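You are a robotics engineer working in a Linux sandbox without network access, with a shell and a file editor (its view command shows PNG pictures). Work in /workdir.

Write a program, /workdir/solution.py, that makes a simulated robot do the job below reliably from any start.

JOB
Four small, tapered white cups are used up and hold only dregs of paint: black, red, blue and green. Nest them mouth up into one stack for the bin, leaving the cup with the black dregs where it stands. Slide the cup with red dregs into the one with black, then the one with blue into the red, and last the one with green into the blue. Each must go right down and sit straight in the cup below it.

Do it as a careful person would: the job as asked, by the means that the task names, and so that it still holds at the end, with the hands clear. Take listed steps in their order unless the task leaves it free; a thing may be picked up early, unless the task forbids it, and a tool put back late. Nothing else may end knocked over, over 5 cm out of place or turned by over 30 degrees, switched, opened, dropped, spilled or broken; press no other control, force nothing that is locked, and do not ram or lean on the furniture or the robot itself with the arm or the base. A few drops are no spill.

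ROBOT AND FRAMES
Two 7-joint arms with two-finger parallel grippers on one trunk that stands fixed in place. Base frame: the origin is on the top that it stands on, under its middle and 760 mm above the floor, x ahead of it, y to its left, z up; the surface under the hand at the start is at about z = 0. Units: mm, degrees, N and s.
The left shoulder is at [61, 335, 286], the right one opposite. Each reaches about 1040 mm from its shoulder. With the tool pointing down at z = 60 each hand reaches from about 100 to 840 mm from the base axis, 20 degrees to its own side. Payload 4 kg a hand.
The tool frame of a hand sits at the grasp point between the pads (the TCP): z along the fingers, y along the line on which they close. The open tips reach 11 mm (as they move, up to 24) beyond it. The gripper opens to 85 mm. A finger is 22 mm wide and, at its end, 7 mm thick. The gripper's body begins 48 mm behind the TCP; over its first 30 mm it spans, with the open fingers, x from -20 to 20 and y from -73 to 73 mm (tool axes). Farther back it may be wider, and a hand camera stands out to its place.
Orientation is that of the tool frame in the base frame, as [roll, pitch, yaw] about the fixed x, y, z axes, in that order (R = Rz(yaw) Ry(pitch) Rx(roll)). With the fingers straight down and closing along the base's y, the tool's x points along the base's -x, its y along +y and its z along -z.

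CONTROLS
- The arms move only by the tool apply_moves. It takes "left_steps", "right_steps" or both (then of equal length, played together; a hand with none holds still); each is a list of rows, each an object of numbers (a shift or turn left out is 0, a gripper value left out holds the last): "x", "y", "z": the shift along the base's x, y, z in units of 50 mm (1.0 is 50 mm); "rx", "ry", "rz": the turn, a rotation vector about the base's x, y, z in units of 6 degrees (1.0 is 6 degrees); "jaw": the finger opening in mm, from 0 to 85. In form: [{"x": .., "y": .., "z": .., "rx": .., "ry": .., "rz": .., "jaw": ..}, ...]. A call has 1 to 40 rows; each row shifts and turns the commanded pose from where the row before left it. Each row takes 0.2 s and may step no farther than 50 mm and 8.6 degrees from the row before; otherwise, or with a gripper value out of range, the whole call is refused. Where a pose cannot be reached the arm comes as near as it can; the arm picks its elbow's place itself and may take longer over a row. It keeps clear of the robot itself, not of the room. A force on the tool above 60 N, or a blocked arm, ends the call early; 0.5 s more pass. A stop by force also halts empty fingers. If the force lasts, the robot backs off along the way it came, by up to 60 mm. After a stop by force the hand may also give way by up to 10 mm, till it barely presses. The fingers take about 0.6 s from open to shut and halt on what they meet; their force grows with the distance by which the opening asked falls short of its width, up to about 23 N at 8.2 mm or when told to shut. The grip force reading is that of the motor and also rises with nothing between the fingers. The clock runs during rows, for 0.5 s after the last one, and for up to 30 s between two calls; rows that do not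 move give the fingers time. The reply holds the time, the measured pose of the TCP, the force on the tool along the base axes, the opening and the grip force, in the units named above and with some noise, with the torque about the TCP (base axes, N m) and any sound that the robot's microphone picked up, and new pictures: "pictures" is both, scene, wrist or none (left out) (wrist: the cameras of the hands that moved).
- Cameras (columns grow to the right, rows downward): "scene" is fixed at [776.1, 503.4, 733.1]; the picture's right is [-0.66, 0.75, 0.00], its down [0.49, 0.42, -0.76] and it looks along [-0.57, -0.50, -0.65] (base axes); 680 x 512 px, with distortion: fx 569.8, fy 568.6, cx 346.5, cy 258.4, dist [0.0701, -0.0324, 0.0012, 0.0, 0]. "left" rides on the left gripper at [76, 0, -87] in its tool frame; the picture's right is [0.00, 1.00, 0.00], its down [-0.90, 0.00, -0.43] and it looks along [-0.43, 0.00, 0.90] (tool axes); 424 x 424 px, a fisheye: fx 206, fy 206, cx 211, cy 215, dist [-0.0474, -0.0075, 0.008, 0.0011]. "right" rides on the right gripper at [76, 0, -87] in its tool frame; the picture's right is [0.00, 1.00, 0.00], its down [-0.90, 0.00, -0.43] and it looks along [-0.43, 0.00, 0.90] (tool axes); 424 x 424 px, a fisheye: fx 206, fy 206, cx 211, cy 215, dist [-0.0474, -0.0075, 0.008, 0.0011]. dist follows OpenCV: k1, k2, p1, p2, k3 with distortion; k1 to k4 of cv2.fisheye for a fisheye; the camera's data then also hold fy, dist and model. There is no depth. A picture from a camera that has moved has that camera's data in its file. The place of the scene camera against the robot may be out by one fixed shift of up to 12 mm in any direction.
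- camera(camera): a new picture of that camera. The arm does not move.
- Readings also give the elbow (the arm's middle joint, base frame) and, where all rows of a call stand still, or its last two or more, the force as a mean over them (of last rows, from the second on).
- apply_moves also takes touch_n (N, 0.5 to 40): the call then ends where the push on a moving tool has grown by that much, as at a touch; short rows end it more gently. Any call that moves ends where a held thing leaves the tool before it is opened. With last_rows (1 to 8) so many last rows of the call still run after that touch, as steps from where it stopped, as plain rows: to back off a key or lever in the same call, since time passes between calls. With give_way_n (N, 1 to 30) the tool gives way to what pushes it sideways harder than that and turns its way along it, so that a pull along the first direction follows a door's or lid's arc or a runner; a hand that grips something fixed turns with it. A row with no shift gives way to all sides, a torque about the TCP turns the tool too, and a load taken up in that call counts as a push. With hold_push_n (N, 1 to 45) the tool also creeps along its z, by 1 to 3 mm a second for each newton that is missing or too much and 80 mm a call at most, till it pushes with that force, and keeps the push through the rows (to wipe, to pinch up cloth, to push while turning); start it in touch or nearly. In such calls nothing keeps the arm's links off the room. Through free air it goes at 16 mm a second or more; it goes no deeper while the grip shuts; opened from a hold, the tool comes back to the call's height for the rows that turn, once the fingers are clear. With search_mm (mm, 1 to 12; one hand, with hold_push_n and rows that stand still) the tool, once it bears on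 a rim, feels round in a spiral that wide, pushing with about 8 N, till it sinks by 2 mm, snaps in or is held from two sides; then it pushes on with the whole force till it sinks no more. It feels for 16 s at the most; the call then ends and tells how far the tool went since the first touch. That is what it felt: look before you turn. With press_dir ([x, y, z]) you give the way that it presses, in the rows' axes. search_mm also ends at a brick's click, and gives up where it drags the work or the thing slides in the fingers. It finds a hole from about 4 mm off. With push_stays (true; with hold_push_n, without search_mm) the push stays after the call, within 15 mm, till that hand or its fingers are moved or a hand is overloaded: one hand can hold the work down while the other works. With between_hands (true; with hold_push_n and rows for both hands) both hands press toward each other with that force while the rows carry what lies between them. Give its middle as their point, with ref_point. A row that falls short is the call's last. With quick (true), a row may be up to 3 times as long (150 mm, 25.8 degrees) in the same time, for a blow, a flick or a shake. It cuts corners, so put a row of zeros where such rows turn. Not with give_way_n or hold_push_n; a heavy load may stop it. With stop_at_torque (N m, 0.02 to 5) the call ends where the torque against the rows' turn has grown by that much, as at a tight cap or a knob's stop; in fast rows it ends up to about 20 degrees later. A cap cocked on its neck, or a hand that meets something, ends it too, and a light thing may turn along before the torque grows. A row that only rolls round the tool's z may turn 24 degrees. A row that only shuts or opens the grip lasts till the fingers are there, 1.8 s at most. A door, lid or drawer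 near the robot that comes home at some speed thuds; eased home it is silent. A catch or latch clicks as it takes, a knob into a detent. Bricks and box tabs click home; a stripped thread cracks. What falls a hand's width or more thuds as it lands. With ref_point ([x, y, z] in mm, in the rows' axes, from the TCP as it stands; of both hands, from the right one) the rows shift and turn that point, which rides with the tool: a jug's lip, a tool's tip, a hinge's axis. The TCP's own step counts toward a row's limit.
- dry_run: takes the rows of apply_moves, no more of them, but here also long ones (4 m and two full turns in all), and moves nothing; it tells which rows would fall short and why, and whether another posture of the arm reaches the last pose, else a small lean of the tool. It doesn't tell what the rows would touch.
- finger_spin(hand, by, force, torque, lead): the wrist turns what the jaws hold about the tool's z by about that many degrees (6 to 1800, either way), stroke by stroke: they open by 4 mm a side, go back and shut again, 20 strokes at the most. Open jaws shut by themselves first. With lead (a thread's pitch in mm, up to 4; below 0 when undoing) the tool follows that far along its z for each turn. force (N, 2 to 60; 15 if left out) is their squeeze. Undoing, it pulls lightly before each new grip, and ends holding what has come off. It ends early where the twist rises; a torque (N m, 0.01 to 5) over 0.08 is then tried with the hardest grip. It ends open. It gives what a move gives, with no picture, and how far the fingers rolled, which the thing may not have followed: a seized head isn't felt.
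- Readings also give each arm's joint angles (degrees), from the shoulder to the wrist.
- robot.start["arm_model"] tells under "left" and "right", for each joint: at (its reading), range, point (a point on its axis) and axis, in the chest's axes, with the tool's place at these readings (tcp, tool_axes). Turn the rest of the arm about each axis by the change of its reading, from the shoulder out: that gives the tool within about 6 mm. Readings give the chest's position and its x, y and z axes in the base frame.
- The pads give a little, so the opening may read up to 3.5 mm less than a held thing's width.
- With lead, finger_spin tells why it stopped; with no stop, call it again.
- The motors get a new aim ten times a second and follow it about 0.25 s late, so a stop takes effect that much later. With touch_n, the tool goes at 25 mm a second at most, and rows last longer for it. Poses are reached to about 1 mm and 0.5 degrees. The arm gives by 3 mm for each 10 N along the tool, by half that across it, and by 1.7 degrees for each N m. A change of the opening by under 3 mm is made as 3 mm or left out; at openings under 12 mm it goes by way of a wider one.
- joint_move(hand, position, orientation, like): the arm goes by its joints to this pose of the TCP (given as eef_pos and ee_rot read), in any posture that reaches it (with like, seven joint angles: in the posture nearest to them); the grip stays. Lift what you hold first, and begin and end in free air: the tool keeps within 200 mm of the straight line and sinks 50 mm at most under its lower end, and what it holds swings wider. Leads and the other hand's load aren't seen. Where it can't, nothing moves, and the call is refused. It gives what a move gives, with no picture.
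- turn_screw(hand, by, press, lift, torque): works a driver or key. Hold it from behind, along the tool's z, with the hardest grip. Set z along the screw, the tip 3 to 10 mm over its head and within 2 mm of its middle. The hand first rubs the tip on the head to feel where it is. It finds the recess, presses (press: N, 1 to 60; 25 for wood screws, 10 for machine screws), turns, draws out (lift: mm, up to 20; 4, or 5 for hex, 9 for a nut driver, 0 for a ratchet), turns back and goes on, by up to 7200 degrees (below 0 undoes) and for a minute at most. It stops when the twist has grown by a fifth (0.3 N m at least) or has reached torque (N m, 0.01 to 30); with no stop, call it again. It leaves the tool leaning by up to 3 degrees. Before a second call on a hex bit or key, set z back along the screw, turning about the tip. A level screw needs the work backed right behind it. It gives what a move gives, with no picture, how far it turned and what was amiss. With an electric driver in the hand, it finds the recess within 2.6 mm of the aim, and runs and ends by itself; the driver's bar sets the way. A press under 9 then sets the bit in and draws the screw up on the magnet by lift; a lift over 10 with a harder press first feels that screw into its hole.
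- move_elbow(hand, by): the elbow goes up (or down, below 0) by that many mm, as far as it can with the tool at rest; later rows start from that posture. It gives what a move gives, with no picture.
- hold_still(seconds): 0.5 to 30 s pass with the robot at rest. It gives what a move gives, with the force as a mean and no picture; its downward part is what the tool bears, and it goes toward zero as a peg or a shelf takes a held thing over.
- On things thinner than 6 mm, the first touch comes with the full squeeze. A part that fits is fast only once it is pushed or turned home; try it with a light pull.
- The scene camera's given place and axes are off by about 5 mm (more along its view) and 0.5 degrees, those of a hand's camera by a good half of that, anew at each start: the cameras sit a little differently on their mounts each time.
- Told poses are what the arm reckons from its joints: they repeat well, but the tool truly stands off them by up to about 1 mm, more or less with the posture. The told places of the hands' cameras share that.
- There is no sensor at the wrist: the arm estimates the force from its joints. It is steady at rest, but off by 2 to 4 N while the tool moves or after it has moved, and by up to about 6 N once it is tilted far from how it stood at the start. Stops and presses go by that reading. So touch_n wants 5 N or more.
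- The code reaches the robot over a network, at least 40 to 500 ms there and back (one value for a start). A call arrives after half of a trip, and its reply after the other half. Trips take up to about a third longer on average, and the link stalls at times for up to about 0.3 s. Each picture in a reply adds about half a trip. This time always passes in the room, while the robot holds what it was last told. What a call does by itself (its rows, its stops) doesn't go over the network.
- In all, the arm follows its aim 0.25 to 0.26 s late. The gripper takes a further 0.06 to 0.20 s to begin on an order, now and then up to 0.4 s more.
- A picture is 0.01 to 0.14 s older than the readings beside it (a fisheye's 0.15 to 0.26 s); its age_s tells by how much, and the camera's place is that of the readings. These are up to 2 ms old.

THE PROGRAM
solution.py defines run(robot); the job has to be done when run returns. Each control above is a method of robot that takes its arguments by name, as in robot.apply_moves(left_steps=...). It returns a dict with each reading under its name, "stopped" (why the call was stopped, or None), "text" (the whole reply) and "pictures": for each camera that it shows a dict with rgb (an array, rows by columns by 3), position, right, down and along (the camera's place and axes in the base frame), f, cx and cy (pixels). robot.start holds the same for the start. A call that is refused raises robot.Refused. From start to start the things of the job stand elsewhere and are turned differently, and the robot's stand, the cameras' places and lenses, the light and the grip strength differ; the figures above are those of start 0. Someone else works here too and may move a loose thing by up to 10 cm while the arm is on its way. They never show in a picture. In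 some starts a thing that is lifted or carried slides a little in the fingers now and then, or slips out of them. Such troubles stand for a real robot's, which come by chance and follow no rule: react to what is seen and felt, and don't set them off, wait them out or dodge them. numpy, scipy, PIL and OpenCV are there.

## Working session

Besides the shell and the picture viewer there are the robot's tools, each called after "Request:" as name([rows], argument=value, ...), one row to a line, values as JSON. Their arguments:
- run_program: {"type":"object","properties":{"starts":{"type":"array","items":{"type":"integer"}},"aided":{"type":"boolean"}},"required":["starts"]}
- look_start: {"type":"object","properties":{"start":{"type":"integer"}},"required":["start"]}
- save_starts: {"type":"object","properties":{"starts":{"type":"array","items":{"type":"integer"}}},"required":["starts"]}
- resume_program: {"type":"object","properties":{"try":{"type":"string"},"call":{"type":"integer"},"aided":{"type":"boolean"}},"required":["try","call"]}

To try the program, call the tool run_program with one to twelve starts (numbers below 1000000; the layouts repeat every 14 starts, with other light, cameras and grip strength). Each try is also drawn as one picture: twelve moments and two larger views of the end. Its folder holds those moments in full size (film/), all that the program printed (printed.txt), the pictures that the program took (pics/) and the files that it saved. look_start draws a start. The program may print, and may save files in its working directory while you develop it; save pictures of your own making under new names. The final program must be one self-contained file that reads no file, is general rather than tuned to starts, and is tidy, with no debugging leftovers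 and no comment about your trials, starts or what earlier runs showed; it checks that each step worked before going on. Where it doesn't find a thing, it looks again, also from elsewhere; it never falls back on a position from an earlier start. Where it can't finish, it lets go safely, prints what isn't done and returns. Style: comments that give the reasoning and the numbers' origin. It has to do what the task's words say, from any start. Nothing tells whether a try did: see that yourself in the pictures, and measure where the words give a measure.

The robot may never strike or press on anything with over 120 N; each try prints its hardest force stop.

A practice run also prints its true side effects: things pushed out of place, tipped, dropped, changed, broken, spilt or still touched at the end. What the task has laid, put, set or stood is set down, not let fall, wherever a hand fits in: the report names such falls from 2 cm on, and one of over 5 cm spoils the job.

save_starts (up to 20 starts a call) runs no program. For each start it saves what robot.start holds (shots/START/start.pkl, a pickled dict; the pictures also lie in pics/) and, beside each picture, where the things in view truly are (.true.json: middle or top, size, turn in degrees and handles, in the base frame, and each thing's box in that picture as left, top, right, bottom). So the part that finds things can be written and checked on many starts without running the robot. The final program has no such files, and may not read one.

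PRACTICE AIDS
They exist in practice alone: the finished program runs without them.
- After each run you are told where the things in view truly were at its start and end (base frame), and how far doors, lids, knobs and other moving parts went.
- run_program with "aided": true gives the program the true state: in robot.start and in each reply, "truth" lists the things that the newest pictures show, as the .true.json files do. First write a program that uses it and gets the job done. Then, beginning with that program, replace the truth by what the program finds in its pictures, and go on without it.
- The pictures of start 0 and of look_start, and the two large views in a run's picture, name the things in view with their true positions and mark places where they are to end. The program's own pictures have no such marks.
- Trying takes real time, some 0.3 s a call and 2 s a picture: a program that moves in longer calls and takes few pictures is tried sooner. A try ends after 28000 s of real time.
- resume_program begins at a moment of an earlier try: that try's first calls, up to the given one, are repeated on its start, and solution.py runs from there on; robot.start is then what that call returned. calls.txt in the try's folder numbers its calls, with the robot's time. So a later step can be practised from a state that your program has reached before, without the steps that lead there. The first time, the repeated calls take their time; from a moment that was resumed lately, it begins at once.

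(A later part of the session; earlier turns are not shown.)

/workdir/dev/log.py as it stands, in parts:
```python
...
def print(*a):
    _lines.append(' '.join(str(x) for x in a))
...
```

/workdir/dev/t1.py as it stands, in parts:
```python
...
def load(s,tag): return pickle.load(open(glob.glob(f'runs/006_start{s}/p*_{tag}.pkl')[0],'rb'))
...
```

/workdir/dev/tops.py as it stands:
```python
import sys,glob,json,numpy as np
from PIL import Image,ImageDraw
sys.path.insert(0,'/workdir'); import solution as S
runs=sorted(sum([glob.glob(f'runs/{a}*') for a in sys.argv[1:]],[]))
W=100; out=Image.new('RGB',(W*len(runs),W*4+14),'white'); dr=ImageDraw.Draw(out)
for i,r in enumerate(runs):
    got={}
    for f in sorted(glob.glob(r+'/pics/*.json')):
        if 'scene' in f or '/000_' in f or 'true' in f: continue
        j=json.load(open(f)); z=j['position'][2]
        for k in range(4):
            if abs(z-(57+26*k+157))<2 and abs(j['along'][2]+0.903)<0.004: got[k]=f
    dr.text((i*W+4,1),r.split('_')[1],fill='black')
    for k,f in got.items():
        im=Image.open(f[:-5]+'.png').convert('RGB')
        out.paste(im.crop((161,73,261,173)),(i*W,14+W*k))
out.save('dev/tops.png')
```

Request:
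run_program(starts=[1400,1401,1402,1403,1404,1405,1406,1407,1408,1409,1410,1411])

```text
start 1400: the program ran to its end; ended at 102 s after 73 calls; force stops 0; side effects: none; picture: runs/022_start1400/film.png
truly, at the start (base frame, mm): small cup middle [230.0, -80.0, 29.0], turned -90.0 degrees; black paint cup middle [202.0, 78.0, 29.0], turned 3.0 degrees; small cup middle [220.0, 180.0, 29.0], turned -90.0 degrees; small cup middle [130.0, 120.0, 29.0], turned -90.0 degrees; nozzle cap middle [597.0, -199.0, 154.0], turned -90.0 degrees; gold stirring stick middle [460.0, 22.0, 92.0], turned -145.0 degrees; hair dryer middle [359.0, 407.0, 24.0], turned -50.0 degrees; squeeze bottle middle [597.0, -199.0, 69.0], turned -90.0 degrees; white paint cup middle [590.0, 480.0, 59.0], turned -90.0 degrees; gold paint cup middle [474.0, 32.0, 69.0], turned -90.0 degrees; hair dryer switch middle [388.0, 383.0, 25.0], slid to -0.0 (shut 0.0, open 20.0); gold paint flip lid middle [473.0, -290.0, 98.0], turned to -0.0 degrees (shut 0.0, open 150.0); flip-top cap middle [473.0, -290.0, 88.0], turned -168.0 degrees; canvas middle [500.0, 50.0, 31.0], turned -90.0 degrees; riser block middle [377.0, -74.0, 12.0], turned -91.0 degrees; absorbent pad middle [556.0, 51.0, 1.0], its own corners [[279.0, 324.0, 1.0], [273.0, -215.0, 1.0], [833.0, -221.0, 1.0], [839.0, 318.0, 1.0]], 100% lying open
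truly, at the end (base frame, mm): small cup middle [203.0, 78.0, 56.0], turned -87.0 degrees; black paint cup middle [203.0, 78.0, 29.0], turned 5.0 degrees; small cup middle [203.0, 78.0, 82.0], turned -84.0 degrees; small cup middle [203.0, 78.0, 109.0], turned -94.0 degrees; screw cap middle [433.0, -364.0, 133.0], turned -162.0 degrees; screw cap middle [610.0, -470.0, 213.0], turned -110.0 degrees; gold paint flip lid middle [473.0, -290.0, 98.0], turned to -0.0 degrees (shut 0.0, open 150.0); flip-top cap middle [473.0, -290.0, 88.0], turned -168.0 degrees; silicone oil bottle middle [433.0, -364.0, 70.0], turned -162.0 degrees; hair dryer middle [359.0, 407.0, 24.0], turned -50.0 degrees; hair dryer switch middle [388.0, 383.0, 25.0], slid to -0.0 (shut 0.0, open 20.0); paint conditioner bottle middle [610.0, -470.0, 110.0], turned -110.0 degrees; metallic gold paint bottle middle [473.0, -290.0, 46.0], turned -168.0 degrees; nozzle cap middle [597.0, -199.0, 154.0], turned -90.0 degrees; white paint cup middle [590.0, 480.0, 59.0], turned -90.0 degrees; stirring stick middle [457.0, -563.0, 5.0], turned -85.0 degrees
truly, parts that move: hair dryer switch slides from 0 (shut) to 20 (open) mm: -0 at the start, -0 to -0 on the way, -0 at the end; gold paint flip lid turns from 0 (shut) to 150 (open) degrees: -0 at the start, -0 to -0 on the way, -0 at the end
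Done: black, red, blue and green are nested in one stack.

start 1401: the program ran to its end; ended at 116 s after 73 calls; force stops 0; side effects: none; picture: runs/022_start1401/film.png
truly, at the start (base frame, mm): small cup middle [216.0, -122.0, 29.0], turned 38.0 degrees; black paint cup middle [166.0, -3.0, 29.0], turned 172.0 degrees; small cup middle [200.0, 176.0, 29.0], turned 91.0 degrees; small cup middle [103.0, 78.0, 29.0], turned -157.0 degrees; gold stirring stick middle [460.0, -28.0, 92.0], turned -145.0 degrees; gold paint cup middle [474.0, -18.0, 69.0], turned -90.0 degrees; canvas middle [500.0, 0.0, 31.0], turned -90.0 degrees; nozzle cap middle [597.0, -249.0, 154.0], turned -90.0 degrees; riser block middle [377.0, -124.0, 12.0], turned -91.0 degrees; hair dryer switch middle [388.0, 333.0, 25.0], slid to -0.0 (shut 0.0, open 20.0); hair dryer middle [359.0, 357.0, 24.0], turned -50.0 degrees; absorbent pad middle [556.0, 1.0, 1.0], its own corners [[279.0, 274.0, 1.0], [273.0, -265.0, 1.0], [833.0, -271.0, 1.0], [839.0, 268.0, 1.0]], 100% lying open; white paint cup middle [590.0, 430.0, 59.0], turned -90.0 degrees; squeeze bottle middle [597.0, -249.0, 69.0], turned -90.0 degrees; gold paint flip lid middle [473.0, -340.0, 98.0], turned to -0.0 degrees (shut 0.0, open 150.0); flip-top cap middle [473.0, -340.0, 88.0], turned -168.0 degrees
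truly, at the end (base frame, mm): small cup middle [167.0, 0.0, 55.0], turned 40.0 degrees; black paint cup middle [167.0, 0.0, 29.0], turned 173.0 degrees; small cup middle [167.0, 0.0, 81.0], turned 92.0 degrees; small cup middle [166.0, 0.0, 108.0], turned -158.0 degrees; screw cap middle [433.0, -414.0, 133.0], turned -162.0 degrees; gold paint flip lid middle [473.0, -340.0, 98.0], turned to -0.0 degrees (shut 0.0, open 150.0); screw cap middle [610.0, -520.0, 213.0], turned -110.0 degrees; flip-top cap middle [473.0, -340.0, 88.0], turned -168.0 degrees; silicone oil bottle middle [433.0, -414.0, 70.0], turned -162.0 degrees; nozzle cap middle [597.0, -249.0, 154.0], turned -90.0 degrees; hair dryer middle [359.0, 357.0, 24.0], turned -50.0 degrees; metallic gold paint bottle middle [473.0, -340.0, 46.0], turned -168.0 degrees; hair dryer switch middle [388.0, 333.0, 25.0], slid to -0.0 (shut 0.0, open 20.0); white paint cup middle [590.0, 430.0, 59.0], turned -90.0 degrees; paint conditioner bottle middle [610.0, -520.0, 110.0], turned -110.0 degrees; squeeze bottle middle [597.0, -249.0, 69.0], turned -90.0 degrees
truly, parts that move: hair dryer switch slides from 0 (shut) to 20 (open) mm: -0 at the start, -0 to -0 on the way, -0 at the end; gold paint flip lid turns from 0 (shut) to 150 (open) degrees: -0 at the start, -0 to -0 on the way, -0 at the end; spray bottle trigger turns from 0 (shut) to 20 (open) degrees: -0 at the start, -0 to -0 on the way, -0 at the end
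Done: black, red, blue and green are nested in one stack.

start 1402: the program ran to its end; ended at 102 s after 73 calls; force stops 0; side effects: none; picture: runs/022_start1402/film.png
truly, at the start (base frame, mm): small cup middle [237.0, -144.0, 29.0], turned 176.0 degrees; black paint cup middle [198.0, -3.0, 29.0], turned 104.0 degrees; small cup middle [197.0, 142.0, 29.0], turned -171.0 degrees; small cup middle [102.0, 80.0, 29.0], turned 31.0 degrees; gold stirring stick middle [460.0, -28.0, 92.0], turned -145.0 degrees; gold paint cup middle [474.0, -18.0, 69.0], turned -90.0 degrees; hair dryer switch middle [388.0, 333.0, 25.0], slid to -0.0 (shut 0.0, open 20.0); riser block middle [377.0, -124.0, 12.0], turned -91.0 degrees; nozzle cap middle [597.0, -249.0, 154.0], turned -90.0 degrees; riser block middle [377.0, 123.0, 12.0], turned -94.0 degrees; gold paint flip lid middle [473.0, -340.0, 98.0], turned to -0.0 degrees (shut 0.0, open 150.0); hair dryer middle [359.0, 357.0, 24.0], turned -50.0 degrees; flip-top cap middle [473.0, -340.0, 88.0], turned -168.0 degrees; canvas middle [500.0, 0.0, 31.0], turned -90.0 degrees; screw cap middle [433.0, -414.0, 133.0], turned -162.0 degrees; squeeze bottle middle [597.0, -249.0, 69.0], turned -90.0 degrees
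truly, at the end (base frame, mm): small cup middle [199.0, -5.0, 55.0], turned 173.0 degrees; black paint cup middle [199.0, -5.0, 29.0], turned 103.0 degrees; small cup middle [199.0, -5.0, 82.0], turned -174.0 degrees; small cup middle [199.0, -5.0, 108.0], turned 26.0 degrees; screw cap middle [433.0, -414.0, 133.0], turned -162.0 degrees; gold paint flip lid middle [473.0, -340.0, 98.0], turned to -0.0 degrees (shut 0.0, open 150.0); screw cap middle [610.0, -520.0, 213.0], turned -110.0 degrees; flip-top cap middle [473.0, -340.0, 88.0], turned -168.0 degrees; silicone oil bottle middle [433.0, -414.0, 70.0], turned -162.0 degrees; nozzle cap middle [597.0, -249.0, 154.0], turned -90.0 degrees; metallic gold paint bottle middle [473.0, -340.0, 46.0], turned -168.0 degrees; hair dryer middle [359.0, 357.0, 24.0], turned -50.0 degrees; hair dryer switch middle [388.0, 333.0, 25.0], slid to -0.0 (shut 0.0, open 20.0); white paint cup middle [590.0, 430.0, 59.0], turned -90.0 degrees; paint conditioner bottle middle [610.0, -520.0, 110.0], turned -110.0 degrees; squeeze bottle middle [597.0, -249.0, 69.0], turned -90.0 degrees
truly, parts that move: hair dryer switch slides from 0 (shut) to 20 (open) mm: -0 at the start, -0 to -0 on the way, -0 at the end; gold paint flip lid turns from 0 (shut) to 150 (open) degrees: -0 at the start, -0 to -0 on the way, -0 at the end; spray bottle trigger turns from 0 (shut) to 20 (open) degrees: -0 at the start, -0 to -0 on the way, -0 at the end
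Done: black, red, blue and green are nested in one stack.

start 1403: the program ran to its end; ended at 130 s after 75 calls; force stops 0; side effects: none; picture: runs/022_start1403/film.png
truly, at the start (base frame, mm): small cup middle [229.0, -149.0, 29.0], turned -15.0 degrees; black paint cup middle [195.0, 3.0, 29.0], turned -37.0 degrees; small cup middle [216.0, 139.0, 29.0], turned -36.0 degrees; small cup middle [102.0, 37.0, 29.0], turned -56.0 degrees; nozzle cap middle [597.0, -249.0, 154.0], turned -90.0 degrees; gold stirring stick middle [460.0, -28.0, 92.0], turned -145.0 degrees; gold paint flip lid middle [473.0, -340.0, 98.0], turned to -0.0 degrees (shut 0.0, open 150.0); flip-top cap middle [473.0, -340.0, 88.0], turned -168.0 degrees; screw cap middle [433.0, -414.0, 133.0], turned -162.0 degrees; gold paint cup middle [474.0, -18.0, 69.0], turned -90.0 degrees; squeeze bottle middle [597.0, -249.0, 69.0], turned -90.0 degrees; riser block middle [377.0, -124.0, 12.0], turned -91.0 degrees; riser block middle [377.0, 123.0, 12.0], turned -94.0 degrees; metallic gold paint bottle middle [473.0, -340.0, 46.0], turned -168.0 degrees; canvas middle [500.0, 0.0, 31.0], turned -90.0 degrees; silicone oil bottle middle [433.0, -414.0, 70.0], turned -162.0 degrees
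truly, at the end (base frame, mm): small cup middle [197.0, 4.0, 55.0], turned -15.0 degrees; black paint cup middle [197.0, 4.0, 29.0], turned -37.0 degrees; small cup middle [197.0, 4.0, 81.0], turned -35.0 degrees; small cup middle [197.0, 4.0, 107.0], turned -66.0 degrees; screw cap middle [433.0, -414.0, 133.0], turned -162.0 degrees; gold paint flip lid middle [473.0, -340.0, 98.0], turned to -0.0 degrees (shut 0.0, open 150.0); screw cap middle [610.0, -520.0, 213.0], turned -110.0 degrees; flip-top cap middle [473.0, -340.0, 88.0], turned -168.0 degrees; silicone oil bottle middle [433.0, -414.0, 70.0], turned -162.0 degrees; nozzle cap middle [597.0, -249.0, 154.0], turned -90.0 degrees; metallic gold paint bottle middle [473.0, -340.0, 46.0], turned -168.0 degrees; hair dryer middle [359.0, 357.0, 24.0], turned -50.0 degrees; hair dryer switch middle [388.0, 333.0, 25.0], slid to -0.0 (shut 0.0, open 20.0); white paint cup middle [590.0, 430.0, 59.0], turned -90.0 degrees; paint conditioner bottle middle [610.0, -520.0, 110.0], turned -110.0 degrees; squeeze bottle middle [597.0, -249.0, 69.0], turned -90.0 degrees
truly, parts that move: gold paint flip lid turns from 0 (shut) to 150 (open) degrees: -0 at the start, -0 to -0 on the way, -0 at the end; hair dryer switch slides from 0 (shut) to 20 (open) mm: -0 at the start, -0 to -0 on the way, -0 at the end; spray bottle trigger turns from 0 (shut) to 20 (open) degrees: -0 at the start, -0 to -0 on the way, -0 at the end
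Done: black, red, blue and green are nested in one stack.

start 1404: the program ran to its end; ended at 128 s after 73 calls; force stops 0; side effects: none; picture: runs/022_start1404/film.png
truly, at the start (base frame, mm): small cup middle [222.0, -100.0, 29.0], turned -135.0 degrees; black paint cup middle [220.0, 0.0, 29.0], turned -90.0 degrees; small cup middle [207.0, 145.0, 29.0], turned 95.0 degrees; small cup middle [139.0, 26.0, 29.0], turned 93.0 degrees; hair dryer switch middle [388.0, 333.0, 25.0], slid to -0.0 (shut 0.0, open 20.0); gold stirring stick middle [460.0, -28.0, 92.0], turned -145.0 degrees; gold paint cup middle [474.0, -18.0, 69.0], turned -90.0 degrees; white paint cup middle [590.0, 430.0, 59.0], turned -90.0 degrees; hair dryer middle [359.0, 357.0, 24.0], turned -50.0 degrees; canvas middle [500.0, 0.0, 31.0], turned -90.0 degrees; nozzle cap middle [597.0, -249.0, 154.0], turned -90.0 degrees; hair dryer cord middle [699.0, 329.0, 17.0]; riser block middle [377.0, -124.0, 12.0], turned -91.0 degrees; gold paint flip lid middle [473.0, -340.0, 98.0], turned to -0.0 degrees (shut 0.0, open 150.0); absorbent pad middle [556.0, 1.0, 1.0], its own corners [[279.0, 274.0, 1.0], [273.0, -265.0, 1.0], [833.0, -271.0, 1.0], [839.0, 268.0, 1.0]], 100% lying open; flip-top cap middle [473.0, -340.0, 88.0], turned -168.0 degrees
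truly, at the end (base frame, mm): small cup middle [223.0, -3.0, 56.0], turned -154.0 degrees; black paint cup middle [223.0, -3.0, 29.0], turned -91.0 degrees; small cup middle [223.0, -3.0, 83.0], turned 94.0 degrees; small cup middle [223.0, -3.0, 110.0], turned 81.0 degrees; screw cap middle [433.0, -414.0, 133.0], turned -162.0 degrees; gold paint flip lid middle [473.0, -340.0, 98.0], turned to -0.0 degrees (shut 0.0, open 150.0); screw cap middle [610.0, -520.0, 213.0], turned -110.0 degrees; flip-top cap middle [473.0, -340.0, 88.0], turned -168.0 degrees; silicone oil bottle middle [433.0, -414.0, 70.0], turned -162.0 degrees; nozzle cap middle [597.0, -249.0, 154.0], turned -90.0 degrees; metallic gold paint bottle middle [473.0, -340.0, 46.0], turned -168.0 degrees; hair dryer middle [359.0, 357.0, 24.0], turned -50.0 degrees; hair dryer switch middle [388.0, 333.0, 25.0], slid to -0.0 (shut 0.0, open 20.0); white paint cup middle [590.0, 430.0, 59.0], turned -90.0 degrees; paint conditioner bottle middle [610.0, -520.0, 110.0], turned -110.0 degrees; squeeze bottle middle [597.0, -249.0, 69.0], turned -90.0 degrees
truly, parts that move: hair dryer switch slides from 0 (shut) to 20 (open) mm: -0 at the start, -0 to -0 on the way, -0 at the end; gold paint flip lid turns from 0 (shut) to 150 (open) degrees: -0 at the start, -0 to -0 on the way, -0 at the end; spray bottle trigger turns from 0 (shut) to 20 (open) degrees: -0 at the start, -0 to -0 on the way, -0 at the end
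Done: black, red, blue and green are nested in one stack.

start 1405: the program ran to its end; ended at 104 s after 73 calls; force stops 0; side effects: none; picture: runs/022_start1405/film.png
truly, at the start (base frame, mm): small cup middle [230.0, -130.0, 29.0], turned -90.0 degrees; black paint cup middle [202.0, 38.0, 29.0], turned 95.0 degrees; small cup middle [238.0, 162.0, 29.0], turned -95.0 degrees; small cup middle [122.0, 55.0, 29.0], turned 112.0 degrees; gold stirring stick middle [460.0, -28.0, 92.0], turned -145.0 degrees; nozzle cap middle [597.0, -249.0, 154.0], turned -90.0 degrees; gold paint cup middle [474.0, -18.0, 69.0], turned -90.0 degrees; gold paint flip lid middle [473.0, -340.0, 98.0], turned to -0.0 degrees (shut 0.0, open 150.0); flip-top cap middle [473.0, -340.0, 88.0], turned -168.0 degrees; canvas middle [500.0, 0.0, 31.0], turned -90.0 degrees; squeeze bottle middle [597.0, -249.0, 69.0], turned -90.0 degrees; screw cap middle [433.0, -414.0, 133.0], turned -162.0 degrees; metallic gold paint bottle middle [473.0, -340.0, 46.0], turned -168.0 degrees; hair dryer switch middle [388.0, 333.0, 25.0], slid to -0.0 (shut 0.0, open 20.0); absorbent pad middle [556.0, 1.0, 1.0], its own corners [[279.0, 274.0, 1.0], [273.0, -265.0, 1.0], [833.0, -271.0, 1.0], [839.0, 268.0, 1.0]], 100% lying open; hair dryer middle [359.0, 357.0, 24.0], turned -50.0 degrees
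truly, at the end (base frame, mm): small cup middle [204.0, 37.0, 55.0], turned -94.0 degrees; black paint cup middle [204.0, 37.0, 29.0], turned 93.0 degrees; small cup middle [204.0, 37.0, 81.0], turned -96.0 degrees; small cup middle [204.0, 37.0, 108.0], turned 100.0 degrees; screw cap middle [433.0, -414.0, 133.0], turned -162.0 degrees; gold paint flip lid middle [473.0, -340.0, 98.0], turned to -0.0 degrees (shut 0.0, open 150.0); screw cap middle [610.0, -520.0, 213.0], turned -110.0 degrees; flip-top cap middle [473.0, -340.0, 88.0], turned -168.0 degrees; silicone oil bottle middle [433.0, -414.0, 70.0], turned -162.0 degrees; nozzle cap middle [597.0, -249.0, 154.0], turned -90.0 degrees; metallic gold paint bottle middle [473.0, -340.0, 46.0], turned -168.0 degrees; hair dryer middle [359.0, 357.0, 24.0], turned -50.0 degrees; hair dryer switch middle [388.0, 333.0, 25.0], slid to -0.0 (shut 0.0, open 20.0); white paint cup middle [590.0, 430.0, 59.0], turned -90.0 degrees; paint conditioner bottle middle [610.0, -520.0, 110.0], turned -110.0 degrees; squeeze bottle middle [597.0, -249.0, 69.0], turned -90.0 degrees
truly, parts that move: gold paint flip lid turns from 0 (shut) to 150 (open) degrees: -0 at the start, -0 to -0 on the way, -0 at the end; hair dryer switch slides from 0 (shut) to 20 (open) mm: -0 at the start, -0 to -0 on the way, -0 at the end; spray bottle trigger turns from 0 (shut) to 20 (open) degrees: -0 at the start, -0 to -0 on the way, -0 at the end
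Done: black, red, blue and green are nested in one stack.

start 1406: the program ran to its end; ended at 101 s after 73 calls; force stops 0; side effects: none; picture: runs/022_start1406/film.png
truly, at the start (base frame, mm): small cup middle [230.0, -80.0, 29.0], turned -90.0 degrees; black paint cup middle [206.0, 76.0, 29.0], turned 141.0 degrees; small cup middle [235.0, 201.0, 29.0], turned 171.0 degrees; small cup middle [130.0, 120.0, 29.0], turned -90.0 degrees; gold stirring stick middle [460.0, 22.0, 92.0], turned -145.0 degrees; gold paint cup middle [474.0, 32.0, 69.0], turned -90.0 degrees; riser block middle [377.0, -74.0, 12.0], turned -91.0 degrees; canvas middle [500.0, 50.0, 31.0], turned -90.0 degrees; nozzle cap middle [597.0, -199.0, 154.0], turned -90.0 degrees; hair dryer middle [359.0, 407.0, 24.0], turned -50.0 degrees; riser block middle [377.0, 173.0, 12.0], turned -94.0 degrees; gold paint flip lid middle [473.0, -290.0, 98.0], turned to -0.0 degrees (shut 0.0, open 150.0); absorbent pad middle [556.0, 51.0, 1.0], its own corners [[279.0, 324.0, 1.0], [273.0, -215.0, 1.0], [833.0, -221.0, 1.0], [839.0, 318.0, 1.0]], 100% lying open; flip-top cap middle [473.0, -290.0, 88.0], turned -168.0 degrees; squeeze bottle middle [597.0, -199.0, 69.0], turned -90.0 degrees; screw cap middle [433.0, -364.0, 133.0], turned -162.0 degrees
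truly, at the end (base frame, mm): small cup middle [211.0, 77.0, 55.0], turned -87.0 degrees; black paint cup middle [211.0, 77.0, 29.0], turned 141.0 degrees; small cup middle [211.0, 77.0, 81.0], turned 175.0 degrees; small cup middle [211.0, 77.0, 108.0], turned -94.0 degrees; screw cap middle [433.0, -364.0, 133.0], turned -162.0 degrees; screw cap middle [610.0, -470.0, 213.0], turned -110.0 degrees; gold paint flip lid middle [473.0, -290.0, 98.0], turned to -0.0 degrees (shut 0.0, open 150.0); flip-top cap middle [473.0, -290.0, 88.0], turned -168.0 degrees; silicone oil bottle middle [433.0, -364.0, 70.0], turned -162.0 degrees; hair dryer middle [359.0, 407.0, 24.0], turned -50.0 degrees; hair dryer switch middle [388.0, 383.0, 25.0], slid to -0.0 (shut 0.0, open 20.0); paint conditioner bottle middle [610.0, -470.0, 110.0], turned -110.0 degrees; metallic gold paint bottle middle [473.0, -290.0, 46.0], turned -168.0 degrees; nozzle cap middle [597.0, -199.0, 154.0], turned -90.0 degrees; white paint cup middle [590.0, 480.0, 59.0], turned -90.0 degrees; stirring stick middle [457.0, -563.0, 5.0], turned -85.0 degrees
truly, parts that move: gold paint flip lid turns from 0 (shut) to 150 (open) degrees: -0 at the start, -0 to -0 on the way, -0 at the end; spray bottle trigger turns from 0 (shut) to 20 (open) degrees: -0 at the start, -0 to -0 on the way, -0 at the end; hair dryer switch slides from 0 (shut) to 20 (open) mm: -0 at the start, -0 to -0 on the way, -0 at the end
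Done: black, red, blue and green are nested in one stack.

start 1407: the program ran to its end; ended at 111 s after 73 calls; force stops 0; side effects: none; picture: runs/022_start1407/film.png
truly, at the start (base frame, mm): small cup middle [224.0, -98.0, 29.0], turned 36.0 degrees; black paint cup middle [220.0, 50.0, 29.0], turned -90.0 degrees; small cup middle [186.0, 189.0, 29.0], turned -139.0 degrees; small cup middle [115.0, 74.0, 29.0], turned -93.0 degrees; nozzle cap middle [597.0, -199.0, 154.0], turned -90.0 degrees; gold stirring stick middle [460.0, 22.0, 92.0], turned -145.0 degrees; white paint cup middle [590.0, 480.0, 59.0], turned -90.0 degrees; gold paint cup middle [474.0, 32.0, 69.0], turned -90.0 degrees; gold paint flip lid middle [473.0, -290.0, 98.0], turned to -0.0 degrees (shut 0.0, open 150.0); flip-top cap middle [473.0, -290.0, 88.0], turned -168.0 degrees; squeeze bottle middle [597.0, -199.0, 69.0], turned -90.0 degrees; hair dryer middle [359.0, 407.0, 24.0], turned -50.0 degrees; canvas middle [500.0, 50.0, 31.0], turned -90.0 degrees; screw cap middle [433.0, -364.0, 133.0], turned -162.0 degrees; metallic gold paint bottle middle [473.0, -290.0, 46.0], turned -168.0 degrees; hair dryer switch middle [388.0, 383.0, 25.0], slid to -0.0 (shut 0.0, open 20.0)
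truly, at the end (base frame, mm): small cup middle [224.0, 52.0, 55.0], turned 34.0 degrees; black paint cup middle [223.0, 52.0, 29.0], turned -92.0 degrees; small cup middle [224.0, 52.0, 81.0], turned -143.0 degrees; small cup middle [224.0, 52.0, 106.0], turned -92.0 degrees; screw cap middle [433.0, -364.0, 133.0], turned -162.0 degrees; screw cap middle [610.0, -470.0, 213.0], turned -110.0 degrees; gold paint flip lid middle [473.0, -290.0, 98.0], turned to -0.0 degrees (shut 0.0, open 150.0); flip-top cap middle [473.0, -290.0, 88.0], turned -168.0 degrees; silicone oil bottle middle [433.0, -364.0, 70.0], turned -162.0 degrees; hair dryer middle [359.0, 407.0, 24.0], turned -50.0 degrees; hair dryer switch middle [388.0, 383.0, 25.0], slid to -0.0 (shut 0.0, open 20.0); paint conditioner bottle middle [610.0, -470.0, 110.0], turned -110.0 degrees; metallic gold paint bottle middle [473.0, -290.0, 46.0], turned -168.0 degrees; nozzle cap middle [597.0, -199.0, 154.0], turned -90.0 degrees; white paint cup middle [590.0, 480.0, 59.0], turned -90.0 degrees; stirring stick middle [457.0, -563.0, 5.0], turned -85.0 degrees
truly, parts that move: gold paint flip lid turns from 0 (shut) to 150 (open) degrees: -0 at the start, -0 to -0 on the way, -0 at the end; hair dryer switch slides from 0 (shut) to 20 (open) mm: -0 at the start, -0 to -0 on the way, -0 at the end
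Done: black, red, blue and green are nested in one stack.

start 1408: the program ran to its end; ended at 121 s after 75 calls; force stops 0; side effects: none; picture: runs/022_start1408/film.png
truly, at the start (base frame, mm): small cup middle [229.0, -104.0, 29.0], turned 82.0 degrees; black paint cup middle [186.0, -2.0, 29.0], turned 175.0 degrees; small cup middle [193.0, 153.0, 29.0], turned -42.0 degrees; small cup middle [99.0, 22.0, 29.0], turned -3.0 degrees; gold stirring stick middle [460.0, -28.0, 92.0], turned -145.0 degrees; nozzle cap middle [597.0, -249.0, 154.0], turned -90.0 degrees; gold paint cup middle [474.0, -18.0, 69.0], turned -90.0 degrees; gold paint flip lid middle [473.0, -340.0, 98.0], turned to -0.0 degrees (shut 0.0, open 150.0); flip-top cap middle [473.0, -340.0, 88.0], turned -168.0 degrees; riser block middle [377.0, -124.0, 12.0], turned -91.0 degrees; canvas middle [500.0, 0.0, 31.0], turned -90.0 degrees; hair dryer switch middle [388.0, 333.0, 25.0], slid to -0.0 (shut 0.0, open 20.0); squeeze bottle middle [597.0, -249.0, 69.0], turned -90.0 degrees; hair dryer middle [359.0, 357.0, 24.0], turned -50.0 degrees; white paint cup middle [590.0, 430.0, 59.0], turned -90.0 degrees; screw cap middle [433.0, -414.0, 133.0], turned -162.0 degrees
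truly, at the end (base frame, mm): small cup middle [187.0, -2.0, 55.0], turned 89.0 degrees; black paint cup middle [187.0, -2.0, 29.0], turned 172.0 degrees; small cup middle [187.0, -2.0, 81.0], turned -46.0 degrees; small cup middle [187.0, -2.0, 108.0], turned -3.0 degrees; screw cap middle [433.0, -414.0, 133.0], turned -162.0 degrees; gold paint flip lid middle [473.0, -340.0, 98.0], turned to -0.0 degrees (shut 0.0, open 150.0); screw cap middle [610.0, -520.0, 213.0], turned -110.0 degrees; flip-top cap middle [473.0, -340.0, 88.0], turned -168.0 degrees; silicone oil bottle middle [433.0, -414.0, 70.0], turned -162.0 degrees; nozzle cap middle [597.0, -249.0, 154.0], turned -90.0 degrees; hair dryer middle [359.0, 357.0, 24.0], turned -50.0 degrees; metallic gold paint bottle middle [473.0, -340.0, 46.0], turned -168.0 degrees; hair dryer switch middle [388.0, 333.0, 25.0], slid to -0.0 (shut 0.0, open 20.0); white paint cup middle [590.0, 430.0, 59.0], turned -90.0 degrees; paint conditioner bottle middle [610.0, -520.0, 110.0], turned -110.0 degrees; squeeze bottle middle [597.0, -249.0, 69.0], turned -90.0 degrees
truly, parts that move: gold paint flip lid turns from 0 (shut) to 150 (open) degrees: -0 at the start, -0 to -0 on the way, -0 at the end; hair dryer switch slides from 0 (shut) to 20 (open) mm: -0 at the start, -0 to -0 on the way, -0 at the end; spray bottle trigger turns from 0 (shut) to 20 (open) degrees: -0 at the start, -0 to -0 on the way, -0 at the end
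Done: black, red, blue and green are nested in one stack.

start 1409: the program ran to its end; ended at 105 s after 75 calls; force stops 0; side effects: none; picture: runs/022_start1409/film.png
truly, at the start (base frame, mm): small cup middle [230.0, -130.0, 29.0], turned -90.0 degrees; black paint cup middle [233.0, 3.0, 29.0], turned -135.0 degrees; small cup middle [192.0, 145.0, 29.0], turned 117.0 degrees; small cup middle [134.0, 39.0, 29.0], turned 40.0 degrees; nozzle cap middle [597.0, -249.0, 154.0], turned -90.0 degrees; hair dryer switch middle [388.0, 333.0, 25.0], slid to -0.0 (shut 0.0, open 20.0); gold paint flip lid middle [473.0, -340.0, 98.0], turned to -0.0 degrees (shut 0.0, open 150.0); gold stirring stick middle [460.0, -28.0, 92.0], turned -145.0 degrees; flip-top cap middle [473.0, -340.0, 88.0], turned -168.0 degrees; screw cap middle [433.0, -414.0, 133.0], turned -162.0 degrees; hair dryer middle [359.0, 357.0, 24.0], turned -50.0 degrees; gold paint cup middle [474.0, -18.0, 69.0], turned -90.0 degrees; squeeze bottle middle [597.0, -249.0, 69.0], turned -90.0 degrees; metallic gold paint bottle middle [473.0, -340.0, 46.0], turned -168.0 degrees; canvas middle [500.0, 0.0, 31.0], turned -90.0 degrees; white paint cup middle [590.0, 430.0, 59.0], turned -90.0 degrees
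truly, at the end (base frame, mm): small cup middle [237.0, 3.0, 55.0], turned -82.0 degrees; black paint cup middle [237.0, 3.0, 29.0], turned -132.0 degrees; small cup middle [237.0, 3.0, 82.0], turned 114.0 degrees; small cup middle [237.0, 4.0, 108.0], turned 43.0 degrees; screw cap middle [433.0, -414.0, 133.0], turned -162.0 degrees; gold paint flip lid middle [473.0, -340.0, 98.0], turned to -0.0 degrees (shut 0.0, open 150.0); screw cap middle [610.0, -520.0, 213.0], turned -110.0 degrees; flip-top cap middle [473.0, -340.0, 88.0], turned -168.0 degrees; silicone oil bottle middle [433.0, -414.0, 70.0], turned -162.0 degrees; nozzle cap middle [597.0, -249.0, 154.0], turned -90.0 degrees; metallic gold paint bottle middle [473.0, -340.0, 46.0], turned -168.0 degrees; hair dryer middle [359.0, 357.0, 24.0], turned -50.0 degrees; hair dryer switch middle [388.0, 333.0, 25.0], slid to -0.0 (shut 0.0, open 20.0); white paint cup middle [590.0, 430.0, 59.0], turned -90.0 degrees; paint conditioner bottle middle [610.0, -520.0, 110.0], turned -110.0 degrees; squeeze bottle middle [597.0, -249.0, 69.0], turned -90.0 degrees
truly, parts that move: hair dryer switch slides from 0 (shut) to 20 (open) mm: -0 at the start, -0 to -0 on the way, -0 at the end; gold paint flip lid turns from 0 (shut) to 150 (open) degrees: -0 at the start, -0 to -0 on the way, -0 at the end; spray bottle trigger turns from 0 (shut) to 20 (open) degrees: -0 at the start, -0 to -0 on the way, -0 at the end
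Done: black, red, blue and green are nested in one stack.

start 1410: the program ran to its end; ended at 152 s after 85 calls; force stops 0; side effects: none; picture: runs/022_start1410/film.png
truly, at the start (base frame, mm): small cup middle [222.0, -233.0, 29.0], turned -39.0 degrees; black paint cup middle [207.0, -23.0, 29.0], turned 107.0 degrees; small cup middle [188.0, 111.0, 29.0], turned -91.0 degrees; small cup middle [130.0, 20.0, 29.0], turned -90.0 degrees; screw cap middle [433.0, -464.0, 133.0], turned -162.0 degrees; gold paint flip lid middle [473.0, -390.0, 98.0], turned to -0.0 degrees (shut 0.0, open 150.0); flip-top cap middle [473.0, -390.0, 88.0], turned -168.0 degrees; nozzle cap middle [597.0, -299.0, 154.0], turned -90.0 degrees; gold stirring stick middle [460.0, -77.0, 92.0], turned -145.0 degrees; gold paint cup middle [474.0, -68.0, 69.0], turned -90.0 degrees; metallic gold paint bottle middle [473.0, -390.0, 46.0], turned -168.0 degrees; riser block middle [377.0, -174.0, 12.0], turned -91.0 degrees; canvas middle [500.0, -50.0, 31.0], turned -90.0 degrees; silicone oil bottle middle [433.0, -464.0, 70.0], turned -162.0 degrees; squeeze bottle middle [597.0, -298.0, 69.0], turned -90.0 degrees; riser block middle [377.0, 73.0, 12.0], turned -94.0 degrees
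truly, at the end (base frame, mm): small cup middle [209.0, -23.0, 55.0], turned 2.0 degrees; black paint cup middle [209.0, -23.0, 29.0], turned 106.0 degrees; small cup middle [209.0, -23.0, 82.0], turned -90.0 degrees; small cup middle [208.0, -24.0, 108.0], turned -90.0 degrees; screw cap middle [433.0, -464.0, 133.0], turned -162.0 degrees; gold paint flip lid middle [473.0, -390.0, 98.0], turned to -0.0 degrees (shut 0.0, open 150.0); flip-top cap middle [473.0, -390.0, 88.0], turned -168.0 degrees; screw cap middle [610.0, -570.0, 213.0], turned -110.0 degrees; nozzle cap middle [597.0, -299.0, 154.0], turned -90.0 degrees; silicone oil bottle middle [433.0, -464.0, 70.0], turned -162.0 degrees; metallic gold paint bottle middle [473.0, -390.0, 46.0], turned -168.0 degrees; hair dryer middle [359.0, 307.0, 24.0], turned -50.0 degrees; white paint cup middle [590.0, 380.0, 59.0], turned -90.0 degrees; hair dryer switch middle [387.0, 283.0, 25.0], slid to -0.0 (shut 0.0, open 20.0); squeeze bottle middle [597.0, -298.0, 69.0], turned -90.0 degrees; spray bottle trigger middle [687.0, 596.0, 225.0], turned to -0.0 degrees (shut 0.0, open 20.0)
truly, parts that move: gold paint flip lid turns from 0 (shut) to 150 (open) degrees: -0 at the start, -0 to -0 on the way, -0 at the end; hair dryer switch slides from 0 (shut) to 20 (open) mm: -0 at the start, -0 to -0 on the way, -0 at the end; spray bottle trigger turns from 0 (shut) to 20 (open) degrees: -0 at the start, -0 to -0 on the way, -0 at the end
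Done: black, red, blue and green are nested in one stack.

start 1411: the program ran to its end; ended at 101 s after 75 calls; force stops 0; side effects: none; picture: runs/022_start1411/film.png
truly, at the start (base frame, mm): small cup middle [230.0, -80.0, 29.0], turned -90.0 degrees; black paint cup middle [181.0, 32.0, 29.0], turned -131.0 degrees; small cup middle [220.0, 180.0, 29.0], turned -90.0 degrees; small cup middle [130.0, 120.0, 29.0], turned -90.0 degrees; gold stirring stick middle [460.0, 22.0, 92.0], turned -145.0 degrees; gold paint cup middle [474.0, 32.0, 69.0], turned -90.0 degrees; nozzle cap middle [597.0, -199.0, 154.0], turned -90.0 degrees; hair dryer middle [359.0, 407.0, 24.0], turned -50.0 degrees; canvas middle [500.0, 50.0, 31.0], turned -90.0 degrees; gold paint flip lid middle [473.0, -290.0, 98.0], turned to -0.0 degrees (shut 0.0, open 150.0); white paint cup middle [590.0, 480.0, 59.0], turned -90.0 degrees; flip-top cap middle [473.0, -290.0, 88.0], turned -168.0 degrees; riser block middle [377.0, 173.0, 12.0], turned -94.0 degrees; screw cap middle [433.0, -364.0, 133.0], turned -162.0 degrees; squeeze bottle middle [597.0, -199.0, 69.0], turned -90.0 degrees; absorbent pad middle [556.0, 51.0, 1.0], its own corners [[279.0, 324.0, 1.0], [273.0, -215.0, 1.0], [833.0, -221.0, 1.0], [839.0, 318.0, 1.0]], 100% lying open
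truly, at the end (base frame, mm): small cup middle [184.0, 30.0, 55.0], turned -84.0 degrees; black paint cup middle [184.0, 30.0, 29.0], turned -130.0 degrees; small cup middle [184.0, 30.0, 81.0], turned -91.0 degrees; small cup middle [183.0, 30.0, 108.0], turned -91.0 degrees; screw cap middle [433.0, -364.0, 133.0], turned -162.0 degrees; screw cap middle [610.0, -470.0, 213.0], turned -110.0 degrees; gold paint flip lid middle [473.0, -290.0, 98.0], turned to -0.0 degrees (shut 0.0, open 150.0); flip-top cap middle [473.0, -290.0, 88.0], turned -168.0 degrees; silicone oil bottle middle [433.0, -364.0, 70.0], turned -162.0 degrees; hair dryer middle [359.0, 407.0, 24.0], turned -50.0 degrees; hair dryer switch middle [388.0, 383.0, 25.0], slid to -0.0 (shut 0.0, open 20.0); paint conditioner bottle middle [610.0, -470.0, 110.0], turned -110.0 degrees; metallic gold paint bottle middle [473.0, -290.0, 46.0], turned -168.0 degrees; nozzle cap middle [597.0, -199.0, 154.0], turned -90.0 degrees; white paint cup middle [590.0, 480.0, 59.0], turned -90.0 degrees; stirring stick middle [457.0, -563.0, 5.0], turned -85.0 degrees
truly, parts that move: gold paint flip lid turns from 0 (shut) to 150 (open) degrees: -0 at the start, -0 to -0 on the way, -0 at the end; spray bottle trigger turns from 0 (shut) to 20 (open) degrees: -0 at the start, -0 to -0 on the way, -0 at the end; hair dryer switch slides from 0 (shut) to 20 (open) mm: -0 at the start, -0 to -0 on the way, -0 at the end
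Done: black, red, blue and green are nested in one stack.
```

```bash
cd /workdir && python3 dev/tops.py 022 && rm -rf __pycache__ && cat runs/022_start1410/printed.txt && cut -c1-170 runs/022_start1410/calls.txt | head -60; awk 'length>110 {print FILENAME": "FNR": "length}' solution.py
```

```text
Done: black, red, blue and green are nested in one stack.
1 3.6 s apply_moves
2 7.2 s apply_moves
3 10.9 s apply_moves
4 11.3 s camera
5 15.3 s apply_moves
6 15.7 s camera
7 20.1 s apply_moves
8 20.5 s camera
9 24.9 s apply_moves
10 25.3 s camera
11 28.1 s apply_moves
12 28.5 s camera
13 31.0 s apply_moves
14 31.4 s camera
15 34.1 s apply_moves
16 34.5 s camera
17 37.2 s apply_moves
18 37.7 s camera
19 41.1 s apply_moves
20 41.6 s camera
21 43.1 s apply_moves
22 46.0 s apply_moves
23 47.5 s apply_moves
24 48.0 s camera
25 49.5 s apply_moves
26 50.0 s camera
27 51.5 s apply_moves
28 54.1 s apply_moves
29 55.8 s apply_moves
30 56.2 s camera
31 58.7 s apply_moves
32 62.0 s apply_moves
33 62.4 s camera
34 64.0 s apply_moves
35 68.3 s apply_moves
36 68.7 s camera
37 70.7 s apply_moves
38 72.2 s apply_moves
39 73.9 s apply_moves
40 75.8 s apply_moves
41 77.2 s apply_moves
42 78.9 s apply_moves
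43 79.3 s camera
44 81.9 s apply_moves
45 83.5 s apply_moves
46 83.9 s camera
47 85.5 s apply_moves
48 88.0 s apply_moves
49 89.8 s apply_moves
50 90.2 s camera
51 92.8 s apply_moves
52 95.3 s apply_moves
53 95.8 s camera
54 97.4 s apply_moves
55 101.4 s apply_moves
56 101.8 s camera
57 103.8 s apply_moves
58 105.3 s apply_moves
59 106.9 s apply_moves
60 108.8 s apply_moves
solution.py: 531: 112
```

View /workdir/dev/tops.png

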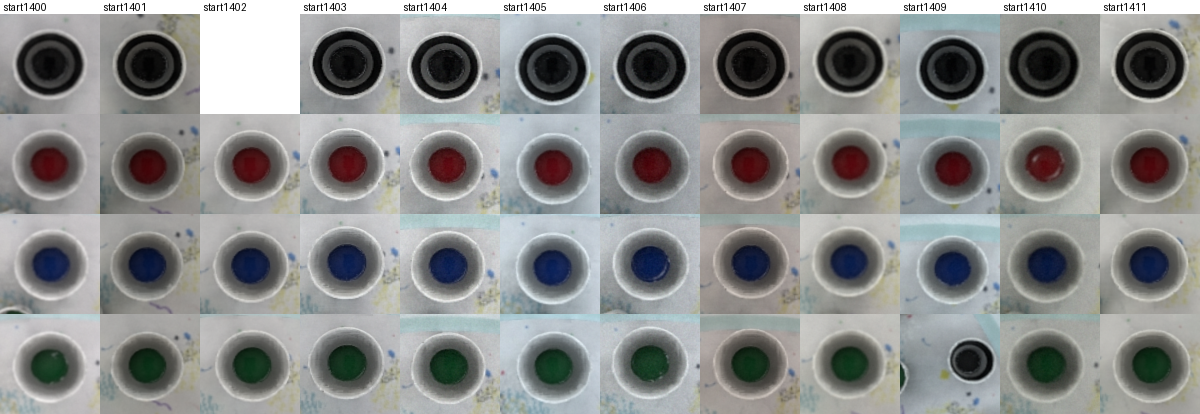

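View /workdir/runs/022_start1410/film.png

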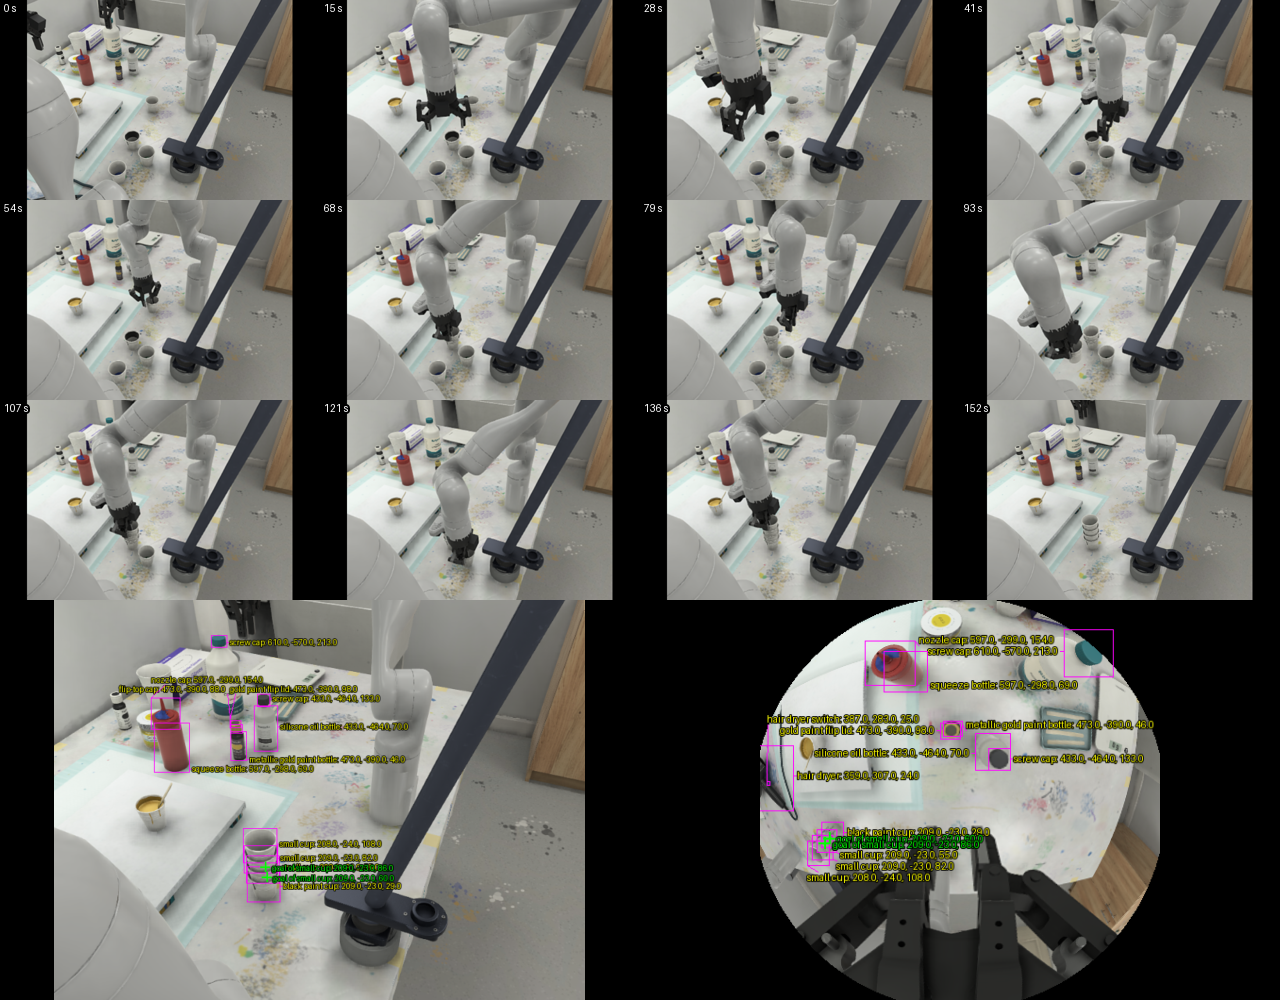

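```bash
cd /workdir && python3 - <<'EOF'
import glob,json
from PIL import Image,ImageDraw
rows=[]
for s in (1402,1409):
    fs=[f for f in sorted(glob.glob(f'runs/022_start{s}/pics/*.json')) if 'true' not in f and 'scene' not in f and '/000_' not in f]
    print(s,len(fs))
    for f in fs:
        j=json.load(open(f)); print('  ',f.split('/')[-1],[round(v) for v in j['position']],round(j['along'][2],3))
    rows.append(fs)
n=max(map(len,rows)); W=150; cols=8
out=Image.new('RGB',(W*cols,W*2*((n+cols-1)//cols)),'white'); d=ImageDraw.Draw(out)
per=(n+cols-1)//cols
for r,fs in enumerate(rows):
    for i,f in enumerate(fs):
        x,y=(i%cols)*W,(r*per+i//cols)*W
        out.paste(Image.open(f[:-5]+'.png').convert('RGB').resize((W,W)),(x,y)); d.text((x+2,y+2),f.split('start')[1][:4]+' '+f.split('/')[-1][:3],fill='yellow')
out.save('dev/odd.png')
EOF
sed -n 531p solution.py
```

```text
1402 19
   005_right.json [226, 0, 395] -0.903
   008_right.json [208, -7, 292] -0.904
   010_right.json [208, 5, 292] -0.903
   013_right.json [198, -6, 212] -0.903
   017_right.json [312, -108, 182] -0.895
   022_right.json [312, -111, 147] -0.894
   026_right.json [274, 29, 227] -0.894
   030_right.json [275, 31, 179] -0.894
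   038_right.json [198, -3, 239] -0.904
   042_right.json [272, 100, 183] -0.898
   047_right.json [272, 107, 147] -0.898
   050_right.json [275, -39, 254] -0.898
   054_right.json [275, -39, 206] -0.897
   063_right.json [200, -4, 265] -0.902
   066_right.json [179, 116, 184] -0.897
   071_right.json [178, 113, 148] -0.897
   075_right.json [277, 28, 280] -0.897
   078_right.json [276, 31, 238] -0.897
   087_right.json [198, -4, 291] -0.903
1409 20
   005_right.json [227, -1, 396] -0.902
   008_right.json [208, -7, 293] -0.904
   010_right.json [208, 6, 292] -0.902
   013_right.json [234, 2, 212] -0.903
   017_right.json [307, -92, 183] -0.898
   022_right.json [308, -97, 147] -0.898
   026_right.json [309, 35, 228] -0.898
   030_right.json [312, 37, 173] -0.898
   038_right.json [237, 3, 239] -0.905
   042_right.json [271, 102, 184] -0.897
   044_right.json [270, 105, 184] -0.897
   049_right.json [270, 110, 147] -0.897
   052_right.json [314, -32, 254] -0.897
   056_right.json [314, -31, 200] -0.897
   065_right.json [238, 1, 266] -0.904
   068_right.json [213, 74, 184] -0.897
   073_right.json [212, 70, 148] -0.897
   077_right.json [315, 35, 281] -0.896
   081_right.json [314, 37, 226] -0.898
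   089_right.json [238, 2, 290] -0.9
        if not self.note([cup for view in views for cup in sight(View(view.picture, arm.mount), self.heights)]):
```

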